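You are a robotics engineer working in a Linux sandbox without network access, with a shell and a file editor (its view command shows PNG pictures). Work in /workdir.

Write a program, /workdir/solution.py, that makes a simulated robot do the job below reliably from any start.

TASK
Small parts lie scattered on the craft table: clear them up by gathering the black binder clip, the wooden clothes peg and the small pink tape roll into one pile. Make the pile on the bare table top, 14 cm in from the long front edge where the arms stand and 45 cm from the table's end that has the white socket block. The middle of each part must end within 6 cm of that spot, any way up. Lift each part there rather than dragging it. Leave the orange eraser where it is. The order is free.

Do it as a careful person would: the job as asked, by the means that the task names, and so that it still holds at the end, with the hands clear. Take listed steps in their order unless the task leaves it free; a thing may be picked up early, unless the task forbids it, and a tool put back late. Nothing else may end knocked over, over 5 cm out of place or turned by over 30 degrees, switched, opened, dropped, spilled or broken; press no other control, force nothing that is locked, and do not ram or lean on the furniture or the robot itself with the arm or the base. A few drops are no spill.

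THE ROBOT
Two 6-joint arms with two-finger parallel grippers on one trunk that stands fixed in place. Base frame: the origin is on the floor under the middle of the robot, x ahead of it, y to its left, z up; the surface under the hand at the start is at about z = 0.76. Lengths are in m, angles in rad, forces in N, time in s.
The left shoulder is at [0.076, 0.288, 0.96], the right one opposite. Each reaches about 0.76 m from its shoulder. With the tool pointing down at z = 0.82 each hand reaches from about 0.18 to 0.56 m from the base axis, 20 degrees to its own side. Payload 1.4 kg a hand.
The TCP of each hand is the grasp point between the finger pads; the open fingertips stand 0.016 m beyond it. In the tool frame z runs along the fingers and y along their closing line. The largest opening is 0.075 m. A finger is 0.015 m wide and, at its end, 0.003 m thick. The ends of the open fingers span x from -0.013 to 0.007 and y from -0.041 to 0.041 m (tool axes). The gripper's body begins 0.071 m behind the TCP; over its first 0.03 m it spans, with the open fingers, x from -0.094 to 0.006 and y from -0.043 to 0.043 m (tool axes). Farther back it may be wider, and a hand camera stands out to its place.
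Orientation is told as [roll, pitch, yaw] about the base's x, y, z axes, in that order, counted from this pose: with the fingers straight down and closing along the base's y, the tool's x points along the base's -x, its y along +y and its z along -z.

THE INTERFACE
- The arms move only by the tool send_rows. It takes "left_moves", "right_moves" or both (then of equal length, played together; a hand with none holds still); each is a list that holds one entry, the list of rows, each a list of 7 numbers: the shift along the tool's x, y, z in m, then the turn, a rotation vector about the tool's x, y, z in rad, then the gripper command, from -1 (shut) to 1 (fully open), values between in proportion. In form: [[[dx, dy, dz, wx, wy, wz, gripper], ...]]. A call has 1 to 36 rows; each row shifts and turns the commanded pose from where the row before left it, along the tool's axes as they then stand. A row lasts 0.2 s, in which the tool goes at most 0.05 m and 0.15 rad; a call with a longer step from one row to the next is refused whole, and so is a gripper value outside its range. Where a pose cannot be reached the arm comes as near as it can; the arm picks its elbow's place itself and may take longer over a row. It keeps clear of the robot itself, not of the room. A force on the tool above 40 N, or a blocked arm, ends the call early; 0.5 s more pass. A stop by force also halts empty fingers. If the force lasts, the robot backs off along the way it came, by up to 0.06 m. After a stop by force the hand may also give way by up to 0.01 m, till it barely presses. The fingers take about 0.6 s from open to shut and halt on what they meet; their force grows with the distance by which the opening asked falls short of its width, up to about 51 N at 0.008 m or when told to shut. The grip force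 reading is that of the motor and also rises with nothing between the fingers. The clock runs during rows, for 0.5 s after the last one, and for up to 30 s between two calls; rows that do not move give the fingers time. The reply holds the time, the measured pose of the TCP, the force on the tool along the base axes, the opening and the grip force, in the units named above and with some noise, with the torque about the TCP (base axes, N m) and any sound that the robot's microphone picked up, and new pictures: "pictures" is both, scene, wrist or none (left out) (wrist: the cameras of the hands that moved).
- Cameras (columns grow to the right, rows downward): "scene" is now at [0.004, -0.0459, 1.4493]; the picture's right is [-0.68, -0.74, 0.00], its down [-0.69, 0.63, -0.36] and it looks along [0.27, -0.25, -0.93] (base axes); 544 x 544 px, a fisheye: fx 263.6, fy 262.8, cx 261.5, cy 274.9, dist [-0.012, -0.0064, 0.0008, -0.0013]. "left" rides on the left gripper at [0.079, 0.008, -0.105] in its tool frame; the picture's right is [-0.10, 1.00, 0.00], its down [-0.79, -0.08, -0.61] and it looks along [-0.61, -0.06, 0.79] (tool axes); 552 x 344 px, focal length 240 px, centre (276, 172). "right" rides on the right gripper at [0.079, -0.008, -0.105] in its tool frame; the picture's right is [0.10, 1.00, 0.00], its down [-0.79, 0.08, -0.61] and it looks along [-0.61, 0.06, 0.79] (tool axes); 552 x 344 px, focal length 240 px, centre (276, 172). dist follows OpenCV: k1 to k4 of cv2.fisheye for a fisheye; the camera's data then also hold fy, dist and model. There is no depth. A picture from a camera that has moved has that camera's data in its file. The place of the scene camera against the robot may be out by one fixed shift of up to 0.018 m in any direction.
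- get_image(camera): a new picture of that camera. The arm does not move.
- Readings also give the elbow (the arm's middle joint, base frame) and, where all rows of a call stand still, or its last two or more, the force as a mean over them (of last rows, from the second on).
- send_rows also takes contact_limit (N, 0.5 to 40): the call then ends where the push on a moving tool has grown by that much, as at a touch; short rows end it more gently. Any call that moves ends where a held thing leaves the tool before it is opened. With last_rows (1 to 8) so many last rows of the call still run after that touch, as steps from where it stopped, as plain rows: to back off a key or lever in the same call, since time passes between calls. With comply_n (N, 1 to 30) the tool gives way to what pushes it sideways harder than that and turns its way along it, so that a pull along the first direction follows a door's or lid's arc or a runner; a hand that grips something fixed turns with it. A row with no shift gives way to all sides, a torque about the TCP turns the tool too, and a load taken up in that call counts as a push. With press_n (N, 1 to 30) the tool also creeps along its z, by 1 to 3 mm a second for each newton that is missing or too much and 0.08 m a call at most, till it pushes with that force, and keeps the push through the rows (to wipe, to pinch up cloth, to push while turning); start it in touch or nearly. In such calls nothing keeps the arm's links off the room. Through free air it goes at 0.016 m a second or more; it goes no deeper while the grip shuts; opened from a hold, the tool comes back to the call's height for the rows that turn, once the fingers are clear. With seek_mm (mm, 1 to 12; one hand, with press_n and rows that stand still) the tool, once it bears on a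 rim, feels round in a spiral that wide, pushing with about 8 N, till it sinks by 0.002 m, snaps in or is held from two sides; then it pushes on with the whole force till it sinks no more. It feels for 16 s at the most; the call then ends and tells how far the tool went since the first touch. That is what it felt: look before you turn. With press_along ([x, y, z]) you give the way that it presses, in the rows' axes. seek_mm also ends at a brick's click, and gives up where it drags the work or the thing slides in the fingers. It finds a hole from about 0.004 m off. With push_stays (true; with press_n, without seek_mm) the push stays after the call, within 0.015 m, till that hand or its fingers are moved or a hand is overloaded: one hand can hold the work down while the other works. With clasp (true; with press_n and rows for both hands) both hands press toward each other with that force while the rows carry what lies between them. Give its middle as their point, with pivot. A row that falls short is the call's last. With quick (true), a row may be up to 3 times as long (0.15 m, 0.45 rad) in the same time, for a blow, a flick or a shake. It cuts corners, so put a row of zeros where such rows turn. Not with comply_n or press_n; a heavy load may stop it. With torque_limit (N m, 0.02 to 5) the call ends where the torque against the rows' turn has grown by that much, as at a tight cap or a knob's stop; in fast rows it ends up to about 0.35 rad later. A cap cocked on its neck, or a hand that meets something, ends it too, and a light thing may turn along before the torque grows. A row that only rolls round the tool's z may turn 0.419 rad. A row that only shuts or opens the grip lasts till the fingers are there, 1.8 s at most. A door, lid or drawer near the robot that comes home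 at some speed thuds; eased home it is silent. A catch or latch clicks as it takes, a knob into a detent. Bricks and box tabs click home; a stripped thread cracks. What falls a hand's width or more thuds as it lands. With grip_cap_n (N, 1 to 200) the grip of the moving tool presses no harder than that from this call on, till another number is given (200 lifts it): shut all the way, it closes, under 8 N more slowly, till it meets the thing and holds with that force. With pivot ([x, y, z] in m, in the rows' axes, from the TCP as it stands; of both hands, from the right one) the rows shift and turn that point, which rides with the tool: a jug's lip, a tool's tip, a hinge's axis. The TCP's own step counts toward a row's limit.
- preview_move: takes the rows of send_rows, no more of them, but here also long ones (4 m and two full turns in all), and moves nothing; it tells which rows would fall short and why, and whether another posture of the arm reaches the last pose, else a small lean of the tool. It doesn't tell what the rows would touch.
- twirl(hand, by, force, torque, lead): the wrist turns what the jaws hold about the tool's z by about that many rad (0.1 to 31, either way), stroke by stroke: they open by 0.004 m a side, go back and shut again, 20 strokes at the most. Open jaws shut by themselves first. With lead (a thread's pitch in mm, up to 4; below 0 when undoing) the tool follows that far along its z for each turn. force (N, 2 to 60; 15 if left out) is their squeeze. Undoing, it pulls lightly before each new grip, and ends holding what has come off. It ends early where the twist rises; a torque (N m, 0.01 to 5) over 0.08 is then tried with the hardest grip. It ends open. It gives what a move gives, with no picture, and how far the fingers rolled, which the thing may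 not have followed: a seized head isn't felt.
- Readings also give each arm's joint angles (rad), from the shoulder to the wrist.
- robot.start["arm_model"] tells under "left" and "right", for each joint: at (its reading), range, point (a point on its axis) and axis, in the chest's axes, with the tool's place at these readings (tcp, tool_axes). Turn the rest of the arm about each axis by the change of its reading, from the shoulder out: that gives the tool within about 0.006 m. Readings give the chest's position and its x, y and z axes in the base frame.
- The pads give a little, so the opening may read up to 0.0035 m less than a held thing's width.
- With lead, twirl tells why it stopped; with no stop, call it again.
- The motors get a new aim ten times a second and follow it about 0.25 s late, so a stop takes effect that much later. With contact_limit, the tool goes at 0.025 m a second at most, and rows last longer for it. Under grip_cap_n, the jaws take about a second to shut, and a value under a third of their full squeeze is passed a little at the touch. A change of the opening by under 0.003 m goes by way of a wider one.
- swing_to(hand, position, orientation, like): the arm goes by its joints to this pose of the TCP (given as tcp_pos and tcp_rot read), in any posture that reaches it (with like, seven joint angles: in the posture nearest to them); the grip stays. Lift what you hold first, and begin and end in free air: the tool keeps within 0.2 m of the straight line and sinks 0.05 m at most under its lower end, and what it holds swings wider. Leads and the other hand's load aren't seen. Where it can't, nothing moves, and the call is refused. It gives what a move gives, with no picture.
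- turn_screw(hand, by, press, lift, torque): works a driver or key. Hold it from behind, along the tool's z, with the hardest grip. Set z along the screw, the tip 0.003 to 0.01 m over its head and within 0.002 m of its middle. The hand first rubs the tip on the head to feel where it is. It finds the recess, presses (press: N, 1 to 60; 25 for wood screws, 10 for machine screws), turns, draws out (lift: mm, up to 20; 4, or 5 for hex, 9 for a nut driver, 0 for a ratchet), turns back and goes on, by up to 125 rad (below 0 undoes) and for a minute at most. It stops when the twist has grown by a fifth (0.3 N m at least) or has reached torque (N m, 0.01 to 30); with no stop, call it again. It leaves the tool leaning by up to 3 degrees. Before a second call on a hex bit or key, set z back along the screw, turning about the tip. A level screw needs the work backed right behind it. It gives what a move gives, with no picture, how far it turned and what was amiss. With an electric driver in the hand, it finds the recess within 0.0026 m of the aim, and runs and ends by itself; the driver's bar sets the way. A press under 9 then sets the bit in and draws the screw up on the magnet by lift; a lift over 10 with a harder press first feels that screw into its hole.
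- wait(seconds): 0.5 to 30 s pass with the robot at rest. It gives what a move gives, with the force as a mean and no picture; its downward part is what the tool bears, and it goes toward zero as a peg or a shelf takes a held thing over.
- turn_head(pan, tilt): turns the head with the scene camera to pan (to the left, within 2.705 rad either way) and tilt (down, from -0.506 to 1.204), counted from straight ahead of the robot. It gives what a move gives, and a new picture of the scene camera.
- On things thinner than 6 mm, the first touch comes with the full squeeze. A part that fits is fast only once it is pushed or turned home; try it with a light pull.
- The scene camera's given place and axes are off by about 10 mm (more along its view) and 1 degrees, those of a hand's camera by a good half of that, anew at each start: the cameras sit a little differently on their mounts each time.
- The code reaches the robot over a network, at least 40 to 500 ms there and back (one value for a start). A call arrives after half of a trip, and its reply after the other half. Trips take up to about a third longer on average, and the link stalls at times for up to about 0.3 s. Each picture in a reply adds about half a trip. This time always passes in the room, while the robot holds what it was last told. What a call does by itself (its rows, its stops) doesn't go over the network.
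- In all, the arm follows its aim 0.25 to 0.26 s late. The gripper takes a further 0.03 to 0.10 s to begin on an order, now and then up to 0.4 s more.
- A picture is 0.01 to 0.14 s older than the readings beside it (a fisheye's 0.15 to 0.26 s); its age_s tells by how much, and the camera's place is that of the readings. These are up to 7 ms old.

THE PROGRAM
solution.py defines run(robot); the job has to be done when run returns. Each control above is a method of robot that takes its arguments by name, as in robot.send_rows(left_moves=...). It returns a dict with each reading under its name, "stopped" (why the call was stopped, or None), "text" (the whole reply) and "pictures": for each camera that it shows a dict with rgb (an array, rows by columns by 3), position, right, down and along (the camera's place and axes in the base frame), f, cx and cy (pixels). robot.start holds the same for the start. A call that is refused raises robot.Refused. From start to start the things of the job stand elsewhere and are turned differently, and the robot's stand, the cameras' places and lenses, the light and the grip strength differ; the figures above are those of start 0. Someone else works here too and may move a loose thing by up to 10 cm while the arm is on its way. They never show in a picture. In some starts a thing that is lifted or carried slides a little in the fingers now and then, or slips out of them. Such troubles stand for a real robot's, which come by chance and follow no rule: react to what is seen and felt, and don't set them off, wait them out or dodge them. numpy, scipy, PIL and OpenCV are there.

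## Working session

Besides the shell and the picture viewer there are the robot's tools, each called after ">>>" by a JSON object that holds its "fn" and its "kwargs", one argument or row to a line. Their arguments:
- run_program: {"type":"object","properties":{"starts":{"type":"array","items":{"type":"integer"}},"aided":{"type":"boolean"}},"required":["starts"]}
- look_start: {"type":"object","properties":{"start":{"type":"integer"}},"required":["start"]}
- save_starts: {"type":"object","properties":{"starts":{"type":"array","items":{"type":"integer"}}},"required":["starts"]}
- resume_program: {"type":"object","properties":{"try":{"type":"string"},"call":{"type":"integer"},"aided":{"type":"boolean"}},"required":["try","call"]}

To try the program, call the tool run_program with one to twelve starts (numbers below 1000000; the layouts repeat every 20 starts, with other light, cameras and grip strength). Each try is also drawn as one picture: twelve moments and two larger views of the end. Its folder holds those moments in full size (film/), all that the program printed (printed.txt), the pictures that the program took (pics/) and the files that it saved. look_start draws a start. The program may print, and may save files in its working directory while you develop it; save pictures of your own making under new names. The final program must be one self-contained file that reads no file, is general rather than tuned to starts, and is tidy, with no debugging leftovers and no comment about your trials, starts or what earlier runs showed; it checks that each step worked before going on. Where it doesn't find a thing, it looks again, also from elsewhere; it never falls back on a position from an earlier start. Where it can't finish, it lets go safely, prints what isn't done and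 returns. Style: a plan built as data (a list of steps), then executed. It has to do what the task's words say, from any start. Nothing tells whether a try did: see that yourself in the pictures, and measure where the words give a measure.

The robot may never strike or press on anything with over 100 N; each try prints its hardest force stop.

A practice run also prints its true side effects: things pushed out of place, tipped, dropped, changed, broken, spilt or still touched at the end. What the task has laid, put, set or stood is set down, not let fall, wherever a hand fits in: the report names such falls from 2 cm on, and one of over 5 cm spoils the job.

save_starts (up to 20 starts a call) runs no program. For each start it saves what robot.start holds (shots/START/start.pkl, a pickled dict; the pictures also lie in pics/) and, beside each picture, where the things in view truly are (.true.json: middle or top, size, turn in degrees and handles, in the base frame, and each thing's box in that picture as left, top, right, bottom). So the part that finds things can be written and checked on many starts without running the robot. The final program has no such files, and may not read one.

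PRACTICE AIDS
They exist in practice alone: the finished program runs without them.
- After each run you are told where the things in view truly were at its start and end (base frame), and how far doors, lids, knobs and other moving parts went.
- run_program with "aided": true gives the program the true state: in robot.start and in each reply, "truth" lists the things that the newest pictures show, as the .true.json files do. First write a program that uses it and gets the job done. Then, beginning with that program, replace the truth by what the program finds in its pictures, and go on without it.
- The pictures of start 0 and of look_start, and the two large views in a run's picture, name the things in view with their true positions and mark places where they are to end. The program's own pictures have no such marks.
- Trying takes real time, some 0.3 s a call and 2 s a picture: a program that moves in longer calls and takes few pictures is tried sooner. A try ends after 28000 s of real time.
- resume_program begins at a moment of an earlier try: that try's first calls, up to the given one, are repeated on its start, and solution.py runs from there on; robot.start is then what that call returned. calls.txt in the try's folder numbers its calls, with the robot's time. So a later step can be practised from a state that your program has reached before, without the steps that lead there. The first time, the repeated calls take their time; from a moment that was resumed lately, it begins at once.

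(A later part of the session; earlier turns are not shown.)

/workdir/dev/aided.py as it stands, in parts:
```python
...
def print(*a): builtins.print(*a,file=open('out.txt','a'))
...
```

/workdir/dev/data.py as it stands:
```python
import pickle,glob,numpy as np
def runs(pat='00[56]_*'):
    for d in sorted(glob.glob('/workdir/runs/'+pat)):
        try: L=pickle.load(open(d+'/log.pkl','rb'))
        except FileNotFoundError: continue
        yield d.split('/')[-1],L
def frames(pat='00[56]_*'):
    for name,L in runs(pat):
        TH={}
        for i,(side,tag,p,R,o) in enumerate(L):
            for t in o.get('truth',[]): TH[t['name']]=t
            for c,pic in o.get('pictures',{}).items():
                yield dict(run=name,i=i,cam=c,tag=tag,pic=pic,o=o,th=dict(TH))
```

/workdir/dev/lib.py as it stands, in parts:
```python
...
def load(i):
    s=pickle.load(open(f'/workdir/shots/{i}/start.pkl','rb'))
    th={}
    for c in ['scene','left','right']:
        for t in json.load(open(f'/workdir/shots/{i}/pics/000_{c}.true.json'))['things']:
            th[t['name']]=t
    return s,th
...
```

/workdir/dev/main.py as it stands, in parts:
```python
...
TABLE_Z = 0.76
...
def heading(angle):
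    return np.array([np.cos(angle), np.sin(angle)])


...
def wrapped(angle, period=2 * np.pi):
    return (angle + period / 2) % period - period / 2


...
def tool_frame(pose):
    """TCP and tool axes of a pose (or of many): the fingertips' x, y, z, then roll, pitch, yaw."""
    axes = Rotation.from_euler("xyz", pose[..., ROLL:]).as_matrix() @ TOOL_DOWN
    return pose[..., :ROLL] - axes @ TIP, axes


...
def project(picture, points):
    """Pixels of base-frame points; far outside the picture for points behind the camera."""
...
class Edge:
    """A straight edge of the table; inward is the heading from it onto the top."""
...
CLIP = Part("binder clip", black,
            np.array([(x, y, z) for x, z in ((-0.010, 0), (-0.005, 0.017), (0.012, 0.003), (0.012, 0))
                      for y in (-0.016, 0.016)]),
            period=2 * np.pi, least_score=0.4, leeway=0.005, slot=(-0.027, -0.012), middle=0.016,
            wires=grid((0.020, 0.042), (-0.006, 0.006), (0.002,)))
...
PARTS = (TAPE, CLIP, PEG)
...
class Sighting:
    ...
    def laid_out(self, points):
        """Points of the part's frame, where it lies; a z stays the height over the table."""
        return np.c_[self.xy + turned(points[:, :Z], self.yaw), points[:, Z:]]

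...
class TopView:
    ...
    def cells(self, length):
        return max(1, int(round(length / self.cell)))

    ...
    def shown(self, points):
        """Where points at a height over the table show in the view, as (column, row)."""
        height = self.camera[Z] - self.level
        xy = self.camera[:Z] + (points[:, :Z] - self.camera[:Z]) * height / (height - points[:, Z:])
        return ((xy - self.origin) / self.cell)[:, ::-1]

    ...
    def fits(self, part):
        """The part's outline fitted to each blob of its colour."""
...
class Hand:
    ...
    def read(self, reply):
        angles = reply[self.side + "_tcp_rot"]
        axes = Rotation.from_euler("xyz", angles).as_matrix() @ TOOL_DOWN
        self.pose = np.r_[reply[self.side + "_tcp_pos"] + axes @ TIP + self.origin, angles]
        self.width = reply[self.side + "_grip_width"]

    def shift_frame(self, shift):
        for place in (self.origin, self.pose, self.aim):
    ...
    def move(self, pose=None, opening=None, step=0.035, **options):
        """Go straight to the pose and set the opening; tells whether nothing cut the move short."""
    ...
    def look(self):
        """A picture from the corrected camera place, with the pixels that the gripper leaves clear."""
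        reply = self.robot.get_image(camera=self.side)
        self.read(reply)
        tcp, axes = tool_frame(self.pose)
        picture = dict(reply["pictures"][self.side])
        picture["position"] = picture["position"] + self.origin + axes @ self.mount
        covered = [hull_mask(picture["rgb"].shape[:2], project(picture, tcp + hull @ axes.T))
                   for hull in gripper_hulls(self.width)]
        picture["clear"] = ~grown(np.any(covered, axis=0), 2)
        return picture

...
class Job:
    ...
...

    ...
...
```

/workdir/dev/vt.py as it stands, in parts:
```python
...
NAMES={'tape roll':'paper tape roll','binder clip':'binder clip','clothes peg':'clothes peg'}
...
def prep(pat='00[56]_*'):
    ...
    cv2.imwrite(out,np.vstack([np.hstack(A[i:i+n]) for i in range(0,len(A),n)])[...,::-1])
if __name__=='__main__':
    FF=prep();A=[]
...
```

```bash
            fit = least_squares(lambda mount: (project(pictures[-1], tcp + (tips - mount) @ axes.T) - seen).ravel(),
                                np.zeros(3), x_scale=0.01)
            if np.abs(fit.fun).max() < 2.5 and np.abs(fit.x).max() < 0.022:
                self.mount = fit.x
                return True
        return False


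# ---------------------------------------------------------------- planning grasps and places

LEANS = np.radians(grid((0, -7, 7, -14, 14), np.arange(0, -41, -5)))  # roll, pitch
PLACE_TURNS = np.radians(np.arange(-90, 91, 15))


@dataclass
class Grasp:
    hand: Hand
    pose: np.ndarray
    opening: float

    def close_to(self, other):
        way = self.pose - other.pose
        return self.hand is other.hand and np.linalg.norm(way[:Z]) < 0.012 and abs(way[YAW]) < 0.35


def finger_points(width, opening):
    """The strips of table that the fingers cover on their way from an opening to a width."""
    side = np.linspace(width / 2 + 0.003, opening / 2 + 0.005, 5)
    return grid((-0.007, 0, 0.007), np.r_[side, -side])


def crowding(points, obstacles):
    """0 where a set of points (or each of many) is clear of the obstacles, rising to 1 at touch."""
    gaps = obstacles.query(points, distance_upper_bound=0.01)[0].min(axis=-1)
    return 1 - ramp(gaps, 0.002, 0.008)


def lead(pose):
    """How far leaning fingertips must stand beyond a part for the pads to meet its middle."""
    return -0.006 * np.tan(pose[PITCH]) * heading(pose[YAW])


def plan_grasp(hands, sighting, clutter, slot, slot_yaw):
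    """The easiest grasp with room for the fingers from which the part can be set down at the slot."""
    part, obstacles = sighting.part, cKDTree(clutter)
    best, best_cost = None, np.inf
    for hand in hands:
        far_slot = slot + 0.015 * heading(hand.bearing(slot))
        places = hand.reaches_down(np.array([[(*far_slot, 0, *lean, slot_yaw + turn) for turn in PLACE_TURNS]
                                             for lean in LEANS]))
        lean_costs = np.where(places, 0.4 * abs(PLACE_TURNS), np.inf).min(1) + abs(LEANS) @ (8, 1)
        bearing = hand.bearing(sighting.xy)
        turns = wrapped(sighting.yaw - bearing + np.array([0, np.pi])) if part.period else PLACE_TURNS
        poses = np.array([[(*sighting.xy, TABLE_Z, *lean, bearing + turn) for lean in LEANS] for turn in turns])
        for turn, options, reachable in zip(turns, poses, hand.reaches_down(poses)):
            costs = np.where(reachable, lean_costs, np.inf)
            pose = options[costs.argmin()]
            effort = costs.min() + 0.2 * abs(turn) + 4 * np.linalg.norm(hand.from_shoulder(sighting.xy))
            if np.linalg.norm(hand.pose[:Z] - sighting.xy) < 0.05:
                effort += 0.1 * abs(pose[YAW] - hand.pose[YAW]) - 0.4
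            for spare in (0.03, 0.02, 0.012):
                fingers = sighting.xy + turned(finger_points(part.width, part.width + spare), pose[YAW])
                cost = effort + 1.5 * crowding(fingers, obstacles) - 30 * spare
                if cost < best_cost:
                    best_cost = cost
                    best = Grasp(hand, pose + np.r_[lead(pose), np.zeros(4)], part.width + spare)
    return best


def plan_place(hand, held, others, spot, slot, slot_yaw):
    """The pose that lays the held part nearest to its slot, clear of the others.

    The held part is given relative to the fingertips and the hand's yaw.
    """
    part = held.part
    obstacles = cKDTree(np.concatenate([np.empty((0, 2))] + [o.laid_out(o.part.footprint) for o in others]))
    covered = np.r_[held.laid_out(part.footprint), finger_points(part.width, part.width + 0.012)]
    middles = slot + grid(*[np.arange(-0.064, 0.065, 0.004)] * 2)
    middles = middles[np.linalg.norm(middles - spot, axis=1) < WELL_PLACED - 0.004]
    poses, costs = [], []
    for turn in PLACE_TURNS:
        tips = middles - turned(held.middle, slot_yaw + turn)
        cost = np.linalg.norm(middles - slot, axis=1) + 0.015 * abs(turn)
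        cost += 0.03 * crowding(tips[:, None] + turned(covered, slot_yaw + turn), obstacles)
        poses.append((*tips[cost.argmin()], hand.aim[Z], *hand.aim[ROLL:YAW], slot_yaw + turn))
        costs.append(cost.min())
    poses = np.array(poses)
    stretch = abs(poses[:, YAW] - hand.bearing(slot))
    return poses[np.where(hand.reaches_down(poses), costs, 1 + stretch).argmin()]


# ---------------------------------------------------------------- the job

class Job:
    """The steps of the job; each tells whether it worked."""

    def __init__(self, robot):
        self.robot = robot
        self.left, self.right = self.hands = Hand(robot, "left"), Hand(robot, "right")
        self.edges = []             # the table's front edge and its end
        self.known = {}             # part -> where it was last seen
        self.clutter = {}           # part -> what was last seen lying round it
        self.laid = set()           # parts that have been lifted and set down at the pile
        self.aligned = {self.right}  # hands that agree with the one that measured the spot
        self.lookouts = cycle([None] + [(depth, along) for depth in (0.0, 0.13)
                                        for along in (0.55, 0.35, 0.75, 0.15)])

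    def on_table(self, from_front, from_end):
        normals = np.array([heading(edge.inward) for edge in self.edges])
        return np.linalg.solve(normals, [from_front, from_end] + (normals * [e.xy for e in self.edges]).sum(1))

    @property
    def spot(self):
        return self.on_table(SPOT_FROM_FRONT, SPOT_FROM_END)

    def slot(self, part):
        """The part's place in the pile, and the yaw of the hand that lays it there."""
        inward = self.edges[0].inward
        return self.spot + turned(part.slot, inward), inward

    def in_pile(self, part, tolerance):
        return (part in self.laid and part in self.known
                and np.linalg.norm(self.known[part].middle - self.spot) < tolerance)

    def view(self, picture, centre, reach, cell, level=TABLE_Z):
        """A top view, cut off where this picture shows the table's edges."""
        view = TopView(picture, centre, reach, cell, level, [edge.moved_in(0.03) for edge in self.edges])
        extent = np.max(reach)
        view.set_table([(edge.depth(centre) < extent + 0.04
                         and view.find_edge(edge.beside(centre), 0.06, (-extent, extent)))
                        or edge.moved_in(0.01) for edge in self.edges])
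        return view

    def close_view(self, hand, reach):
        return self.view(hand.look(), hand.pose[:Z], reach, 0.001, hand.level)

    def head_picture(self):
        self.clear_hands()
        return self.robot.get_image(camera="scene")["pictures"]["scene"]

    def note_parts(self, view):
        seen = {part: sighting for part in PARTS if (sighting := view.find(part))}
        self.known.update(seen)
        return seen

    def clear_hands(self):
        return all([hand.park() or hand.park() for hand in self.hands])

    def calibrate_cameras(self):
        for hand in self.hands:
            self.clear_hands()
            if not hand.calibrate():
                return False
        return True

    def find_table(self):
        """Find the front edge and the end roughly, from the head."""
        within_reach = [Edge(np.array([0.40, 0.0]), 0.0), Edge(np.array([0.0, -0.3]), np.pi / 2)]
        for pan, tilt in ((-0.1, 1.0), (-0.5, 1.1), (0.2, 0.85)):
            self.robot.turn_head(pan=pan, tilt=tilt)
            view = TopView(self.head_picture(), (0.45, -0.15), (0.32, 0.55), 0.002, TABLE_Z, within_reach)
            front = view.find_edge(Edge(np.array([0.33, 0.0]), 0.0), 0.13, (-0.35, 0.35))
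            end = front and view.find_edge(
                Edge(front.xy + turned((0, -0.45), front.inward), front.inward + np.pi / 2), 0.18, (-0.25, -0.01))
            if end:
                self.edges = [front, Edge(end.xy, front.inward + np.pi / 2)]
                return True
        return False

    def measure_edge(self, index, lookouts):
        """Measure an edge anew from fingertips held just over it; lookouts are places on the table."""
        hand = self.right
        for lookout in lookouts:
            guess = self.edges[index]
            hand.hover(self.on_table(*lookout), 0.05, yaw=self.edges[0].inward)
            view = TopView(hand.look(), hand.pose[:Z], 0.12, 0.001, TABLE_Z,
                           [edge.moved_in(0.03) for edge in self.edges])
            edge = view.find_edge(guess.beside(hand.pose[:Z]), 0.06, (-0.08, 0.08))
            if edge:
                self.edges[index] = Edge(edge.beside(hand.pose[:Z]).xy, guess.inward)
                if abs(guess.depth(self.edges[index].xy)) < 0.012:
                    return True
        return False

    def measure_spot(self):
        """Measure both edges where the spot is counted from them, then see what lies near it."""
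        if not (self.measure_edge(1, [(SPOT_FROM_FRONT - back, 0) for back in (0.02, 0.02, 0.06, 0.09)])
                and self.measure_edge(0, [(0.03, SPOT_FROM_END - back) for back in (0.05, 0.05, 0.12, 0.2)])):
            return False
        self.note_parts(self.pile_view(self.right))
        return True

    def pile_view(self, hand):
        self.make_way(hand)
        hand.hover(self.spot - 0.02 * heading(hand.bearing(self.spot)), 0.055)
        return self.close_view(hand, 0.13)

    def make_way(self, hand):
        (self.left if hand is self.right else self.right).park()

    def use(self, hand):
        """Make way for this hand, and have it agree with the other on where the pile lies."""
        self.make_way(hand)
        piled = [self.known[part] for part in self.laid if part in self.known]
        if piled and hand not in self.aligned:
            view = self.pile_view(hand)
            shifts = [old.xy - new.xy for old in piled if (new := view.find(old.part))]
            shifts = [shift for shift in shifts if np.linalg.norm(shift) < 0.04]
            if shifts:
                hand.shift_frame(np.mean(shifts, axis=0))
            self.aligned.add(hand)

    def search(self, part):
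        """Look for the part from the head and from the hands, each time from the next lookout."""
        for lookout in islice(self.lookouts, 9):
            if lookout is None:
                view = self.view(self.head_picture(), self.on_table(0.15, SPOT_FROM_END), (0.23, 0.52), 0.002)
            else:
                hand = self.left if lookout[1] > SPOT_FROM_END else self.right
                self.make_way(hand)
                hand.hover(self.on_table(*lookout), HIGH - 0.03, yaw=0)
                view = self.view(hand.look(), hand.pose[:Z] + (0.08, 0), (0.2, 0.26), 0.002)
            for other in PARTS:
                if other not in self.known and (sighting := view.find(other)):
                    self.known[other] = sighting
            if part in self.known:
                return True
        return False

    def line_up(self, part):
        """Hover over the part until a close look shows it under the fingers; gives the grasp."""
        checked = None
        for _ in range(6):
            if part not in self.known and not self.search(part):
                return None
            xy, clutter = self.known[part].xy, self.clutter.get(part, np.empty((0, 2)))
            grasp = plan_grasp(self.hands, self.known[part], clutter, *self.slot(part))
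            if grasp and checked and grasp.close_to(checked):
                return grasp
            hand = grasp.hand if grasp else min(self.hands, key=lambda h: np.linalg.norm(h.from_shoulder(xy)))
            self.use(hand)
            if grasp:
                hand.hover(grasp.pose[:Z], HOVER, grasp.pose[YAW], grasp.pose[ROLL:YAW], grasp.opening)
            else:
                hand.hover(xy, HOVER)
            view = self.close_view(hand, 0.13)
            if sighting := view.find(part):
                self.known[part], self.clutter[part], checked = sighting, view.clutter_around(sighting), grasp
            else:
                del self.known[part]
                checked = None
        return None

    def straddle(self, part, grasp):
        """Set the open fingers on the table either side of the part; gives where it lies for them."""
        hand = grasp.hand
        lies = np.pi * round(wrapped(self.known[part].yaw - grasp.pose[YAW]) / np.pi)
        hand.move(at_height(grasp.pose, TABLE_Z + LOW), grasp.opening, step=0.02)
        for touches in range(4):
            sighting = self.close_view(hand, 0.09).find(part)
            if not sighting:
                return Sighting(part, turned(-lead(hand.pose), -hand.pose[YAW]), lies) if touches else None
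            self.known[part] = sighting
            miss = sighting.xy + lead(hand.pose) - hand.pose[:Z]
            turn = wrapped(sighting.yaw - hand.pose[YAW], np.pi) if part.period else 0
            if np.linalg.norm(miss) > 0.03 or abs(turn) > 0.45:
                return None
            along, across = turned(miss, -hand.pose[YAW])
            if touches and max(abs(along) / part.leeway, abs(across) / 0.006, abs(turn) / 0.2) < (1 + touches) / 2:
                return Sighting(part, turned(sighting.xy - hand.pose[:Z], -hand.pose[YAW]) * (1, 0), lies)
            if touches:
                hand.move(at_height(hand.aim, hand.aim[Z] + 0.014), step=0.008)
            hand.move(hand.aim + (*miss, 0, 0, 0, turn), step=0.01)
            if not hand.touch_down():
                return None
        return None

    def carry(self, hand, held):
        """Grip the part, lift it to its slot and set it down; tells whether it was held all the way."""
        part = held.part
        hand.move(opening=0, grip_cap_n=GRIP_FORCE)
        gripped = hand.width

        def holding():
            return max(0.005, gripped - 0.006) < hand.width < part.width + 0.006

        if not holding():
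            return False
        self.laid.discard(part)
        hand.move(at_height(hand.aim, hand.aim[Z] + CARRY), step=0.012)
        if holding():
            others = [sighting for other, sighting in self.known.items() if other is not part]
            hand.move(plan_place(hand, held, others, self.spot, *self.slot(part)), step=0.025)
        set_down = holding() and hand.touch_down() and holding()
        yaw = hand.pose[YAW]
        self.known[part] = Sighting(part, hand.pose[:Z] + turned(held.xy, yaw), yaw + held.yaw)
        return set_down

    def gather(self, part):
        """Bring the part to the pile, trying again until a close look shows it lying there."""
        for attempt in range(TRIES):
            grasp = self.line_up(part)
            if not grasp:
                continue
            if self.in_pile(part, WELL_PLACED if attempt < TRIES // 2 else PLACED):
                return True
            hand = grasp.hand
            if held := self.straddle(part, grasp):
                if self.carry(hand, held):
                    self.laid.add(part)
                hand.move(opening=max(hand.width, part.width) + 0.012)
            hand.rise()
            self.clutter.pop(part, None)
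        return False

    def check_pile(self):
        """Look the whole pile over and put right any part that is not in it."""
        for _ in range(2):
            seen = self.note_parts(self.pile_view(self.right))
            doubtful = [part for part in PARTS if not (part in seen and self.in_pile(part, PLACED))]
            done = all([self.gather(part) for part in doubtful])
            if not doubtful:
                break
        return done

    def let_go(self):
        """Set down whatever a hand still holds and take the hands away."""
        for hand in self.hands:
            if hand.opening == 0:
                hand.touch_down()
                hand.move(opening=hand.width + 0.012)
        self.clear_hands()


@dataclass
class Step:
    aim: str
    action: object
    arguments: tuple = ()
    needed: bool = False  # the later steps make no sense without it


def run(robot):
    job = Job(robot)
    plan = [
        Step("calibrate the hand cameras", job.calibrate_cameras),
        Step("find the table", job.find_table, needed=True),
        Step("measure the spot for the pile", job.measure_spot),
        *(Step(f"lay the {part.name} on the pile", job.gather, (part,)) for part in PARTS),
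        Step("check the pile", job.check_pile),
        Step("take the hands clear", job.clear_hands),
    ]
    for index, step in enumerate(plan):
        try:
            done = step.action(*step.arguments)
        except robot.Refused as refusal:
            print("refused:", refusal)
            job.let_go()
            done = False
        print("done:" if done else "NOT done:", step.aim)
        if step.needed and not done:
            job.let_go()
            print("NOT done:", "; ".join(later.aim for later in plan[index + 1:]))
            return
EOF
python3 -c "import main"; python3 - <<'EOF'
import pickle
L=pickle.load(open('/workdir/runs/006_start4/log.pkl','rb'));print(L[-1][4].keys())
EOF
```

```text
dict_keys(['stopped', 'text', 'taken', 'truth', 'pictures'])
```

```bash
cd /workdir/dev; python3 - <<'EOF'
s=open('main.py').read()
s=s.replace('''        reply = self.robot.get_image(camera=self.side)
        self.read(reply)
        tcp, axes = tool_frame(self.pose)
        picture = dict(reply["pictures"][self.side])
''','''        self.move(pictures="wrist")
        tcp, axes = tool_frame(self.pose)
        picture = dict(self.pictures[self.side])
''')
s=s.replace('''        self.width = reply[self.side + "_grip_width"]
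''','''        self.width = reply[self.side + "_grip_width"]
        self.pictures = reply.get("pictures")
''')
open('main.py','w').write(s)
EOF
cat > t5.py <<'EOF'
import vt,sys,time,pickle,os
import main as M
from main import *
from multiprocessing import Pool
np.set_printoptions(precision=1,suppress=True,linewidth=200)
cv2.setNumThreads(1)
FF=vt.prep()
def truth(f,part):
    t=f['th'].get(vt.NAMES[part.name])
    if t is None: return None
    c=np.array(t['centre'][:2]);y=np.radians(t['yaw'])
    if part is CLIP: y+=np.pi/2;c=c-0.016*heading(y)
    return Sighting(part,c,y)
def draw(v,pic,S,size=300):
    pixels=project(pic,np.dstack([v.xy,np.full(v.xy.shape[:2],v.level)])).astype(np.float32)
    im=cv2.remap(pic['rgb'],np.clip(pixels,-9,9999),None,cv2.INTER_LINEAR)
    im[~v.table]//=2
    k=size/im.shape[0];im=cv2.resize(im,None,fx=k,fy=k,interpolation=cv2.INTER_CUBIC)
    for s,col in S:
        for pts in (s.part.body,s.part.wires):
            if pts is None: continue
            h=cv2.convexHull(((v.shown(s.laid_out(pts))+0.5)*k).astype(np.int32));cv2.polylines(im,[h],True,col,1)
    return np.ascontiguousarray(im[::-1,::-1])
class J(Job):
    def __init__(s,f): s.edges=[Edge(f['corner'],0.0),Edge(f['corner'],np.pi/2)]
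def one(n):
    f=FF[n];j=J(f);kind=f['tag'].split()[0];t0=time.time()
    if kind=='scene': v=j.view(f['pic'],j.on_table(0.15,0.45),(0.23,0.52),0.002)
    elif kind=='survey': v=j.view(f['pic'],f['tip'][:2]+(0.08,0),(0.2,0.26),0.002)
    else: v=j.view(f['pic'],f['tip'][:2],0.09 if kind in('low','touch') else 0.13,0.001,f['tip'][2] if kind=='touch' else TABLE_Z)
    out=[];SS=[]
    for part in PARTS:
        T=truth(f,part);S=list(v.fits(part));tol=0.06 if kind in('scene','survey') else 0.04
        good=max([s for s in S if np.linalg.norm(s.xy-T.xy)<tol],key=lambda s:s.score,default=None)
        bad=max([s for s in S if np.linalg.norm(s.xy-T.xy)>=tol],key=lambda s:s.score,default=None)
        c=((T.xy-v.origin)/v.cell).astype(int);vis=v.seen[max(c[0]-v.cells(.02),0):c[0]+v.cells(.02),max(c[1]-v.cells(.02),0):c[1]+v.cells(.02)] if (c>0).all() else np.zeros(0)
        vis=vis.sum()/(2*v.cells(.02))**2
        out.append(dict(n=n,run=f['run'],tag=f['tag'],kind=kind,part=part.name,target=vt.NAMES[part.name] in f['tag'],vis=vis,good=good.score if good else 0,bad=bad.score if bad else 0,
            d=good.xy-T.xy if good else None,dy=np.degrees(wrapped(good.yaw-T.yaw,part.period or 1e-9)) if good else 0))
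        SS+=[(s,c) for s,c in((good,(0,255,0)),(bad,(255,0,0))) if s and s.score>0.2]
    im=draw(v,f['pic'],SS,300)
    cv2.putText(im,'%s %s %s'%(f['run'][9:],kind,' '.join('%.2f/%.2f'%(o['good'],o['bad']) for o in out)),(3,12),0,0.38,(0,0,255),1)
    return out,im,time.time()-t0
if __name__=='__main__':
    kinds=sys.argv[1].split(',')
    N=[n for n,f in enumerate(FF) if f['tag'].split()[0] in kinds and (f['tag']!='scene' or f['i']==3 or f['i']>40)]
    R=Pool(2).map(one,N);pickle.dump(R,open('t5.pkl','wb'))
    O=[o for r in R for o in r[0]];print('time',np.mean([r[2] for r in R]))
    for k in kinds:
        for p in PARTS:
            o=[x for x in O if x['kind']==k and x['part']==p.name]
            g=[x for x in o if (x['target'] if k in('hover','low','touch','rise') else x['vis']>0.9)]
            print(k,p.name,'true',np.sort([x['good'] for x in g])[:6].round(2).tolist(),'med %.2f'%np.median([x['good'] for x in g]),'false',np.sort([x['bad'] for x in o])[::-1][:6].round(2).tolist(),'yawerr',np.sort([abs(x['dy']) for x in g])[::-1][:5].round().tolist())
EOF
time python3 t5.py scene,survey,hover,low,touch,rise,check
```

```text
bad 006_start5 left [ 0.1  1.2 -0.1 -1.2] [ 3.2  1.4 -2.9]
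time 0.5486446157232061
scene tape roll true [0.26, 0.29, 0.31, 0.33, 0.33, 0.33] med 0.36 false [0, 0, 0, 0, 0, 0] yawerr [0.0, 0.0, 0.0, 0.0, 0.0]
scene binder clip true [0.5, 0.5, 0.51, 0.51, 0.51, 0.52] med 0.56 false [0.62, 0.61, 0.57, 0.57, 0.57, 0.56] yawerr [179.0, 178.0, 178.0, 176.0, 176.0]
scene clothes peg true [0.0, 0.0, 0.0, 0.0, 0.12, 0.13] med 0.26 false [0.25, 0.22, 0.21, 0.21, 0.2, 0.2] yawerr [10.0, 8.0, 6.0, 4.0, 3.0]
survey tape roll true [0.41, 0.44, 0.44, 0.48, 0.48, 0.48] med 0.58 false [0, 0, 0, 0, 0, 0] yawerr [0.0, 0.0, 0.0, 0.0, 0.0]
survey binder clip true [0.46, 0.57, 0.57, 0.58, 0.62, 0.65] med 0.73 false [0.71, 0.65, 0.64, 0.64, 0.63, 0.63] yawerr [180.0, 179.0, 177.0, 176.0, 176.0]
survey clothes peg true [0.43, 0.5, 0.51, 0.54, 0.55, 0.58] med 0.66 false [0.27, 0.24, 0.23, 0.17, 0.17, 0.17] yawerr [7.0, 6.0, 6.0, 5.0, 3.0]
hover tape roll true [0.4, 0.56, 0.6, 0.71, 0.72, 0.73] med 0.79 false [0, 0, 0, 0, 0, 0] yawerr [0.0, 0.0, 0.0, 0.0, 0.0]
hover binder clip true [0.0, 0.79, 0.83, 0.85, 0.85, 0.85] med 0.86 false [0.65, 0.63, 0.61, 0.6, 0.53, 0.47] yawerr [6.0, 4.0, 4.0, 3.0, 2.0]
hover clothes peg true [0.16, 0.52, 0.56, 0.56, 0.57, 0.58] med 0.61 false [0.2, 0.19, 0.18, 0.14, 0.12, 0.11] yawerr [3.0, 3.0, 3.0, 2.0, 2.0]
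low tape roll true [0.45, 0.52, 0.52, 0.69, 0.7, 0.71] med 0.76 false [0.17, 0.0, 0.0, 0.0, 0.0, 0.0] yawerr [0.0, 0.0, 0.0, 0.0, 0.0]
low binder clip true [0.73, 0.74, 0.78, 0.81, 0.82, 0.83] med 0.85 false [0.57, 0.42, 0.35, 0.29, 0.27, 0.27] yawerr [6.0, 4.0, 4.0, 4.0, 3.0]
low clothes peg true [0.13, 0.51, 0.58, 0.59, 0.6, 0.6] med 0.61 false [0.31, 0.31, 0.27, 0.25, 0.15, 0.13] yawerr [2.0, 2.0, 2.0, 2.0, 2.0]
touch tape roll true [0.42, 0.55, 0.58, 0.59, 0.62, 0.64] med 0.66 false [0, 0, 0, 0, 0, 0] yawerr [0.0, 0.0, 0.0, 0.0, 0.0]
touch binder clip true [0.58, 0.64, 0.67, 0.68, 0.74, 0.76] med 0.78 false [0.4, 0.39, 0.35, 0.35, 0.3, 0.25] yawerr [176.0, 8.0, 5.0, 5.0, 4.0]
touch clothes peg true [0.18, 0.38, 0.47, 0.54, 0.54, 0.55] med 0.60 false [0.31, 0.28, 0.22, 0.21, 0.2, 0.2] yawerr [4.0, 4.0, 4.0, 2.0, 2.0]
rise tape roll true [0.54, 0.55, 0.58, 0.62, 0.67, 0.74] med 0.74 false [0, 0, 0, 0, 0, 0] yawerr [0.0, 0.0, 0.0, 0.0, 0.0]
rise binder clip true [0.5, 0.6, 0.63, 0.66, 0.71, 0.75] med 0.81 false [0.62, 0.61, 0.59, 0.59, 0.57, 0.56] yawerr [175.0, 7.0, 5.0, 4.0, 2.0]
rise clothes peg true [0.47, 0.51, 0.53, 0.55, 0.56, 0.57] med 0.60 false [0.38, 0.25, 0.23, 0.23, 0.21, 0.2] yawerr [4.0, 3.0, 3.0, 3.0, 2.0]
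check tape roll true [0.0, 0.61, 0.61, 0.62, 0.64, 0.65] med 0.70 false [0.38, 0.0, 0.0, 0.0, 0.0, 0.0] yawerr [0.0, 0.0, 0.0, 0.0, 0.0]
check binder clip true [0.0, 0.63, 0.64, 0.68, 0.7, 0.71] med 0.80 false [0.64, 0.3, 0.21, 0.17, 0.17, 0.15] yawerr [180.0, 5.0, 5.0, 4.0, 4.0]
check clothes peg true [0.39, 0.43, 0.5, 0.51, 0.52, 0.53] med 0.56 false [0.11, 0.0, 0.0, 0.0, 0.0, 0.0] yawerr [3.0, 3.0, 3.0, 2.0, 2.0]
real	1m35.410s
user	3m2.456s
sys	0m1.393s
```

```bash
cd /workdir/dev; cat > t6.py <<'EOF'
import pickle,sys,numpy as np,cv2
R=pickle.load(open('t5.pkl','rb'))
cond=eval('lambda o:'+sys.argv[1])
A=[]
for out,im,_ in R:
    if any(cond(o) for o in out):
        t=np.zeros((300,400,3),np.uint8);k=min(1,400/im.shape[1]);im=cv2.resize(im,None,fx=k,fy=k,interpolation=cv2.INTER_AREA);t[:im.shape[0],:im.shape[1]]=im[:300,:400];A.append(t)
print(len(A))
if len(A)>20: A=[A[i] for i in np.linspace(0,len(A)-1,20).astype(int)]
while len(A)%4: A.append(A[0]*0)
cv2.imwrite(sys.argv[2] if len(sys.argv)>2 else '../pics/a.png',np.vstack([np.hstack(A[i:i+4]) for i in range(0,len(A),4)])[...,::-1])
EOF
python3 t6.py "o['part']=='binder clip' and o['bad']>0.42"; python3 t6.py "o['part']=='clothes peg' and (o['bad']>0.3 or o['target'] and o['good']<0.4 or o['kind']=='scene' and o['good']<0.18) or o['kind']=='check' and o['vis']>0.9 and o['good']<0.3 or o['kind'] in('rise','check') and abs(o['dy'])>90 and o['vis']>0.9" ../pics/b.png
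```

```text
71
23
```

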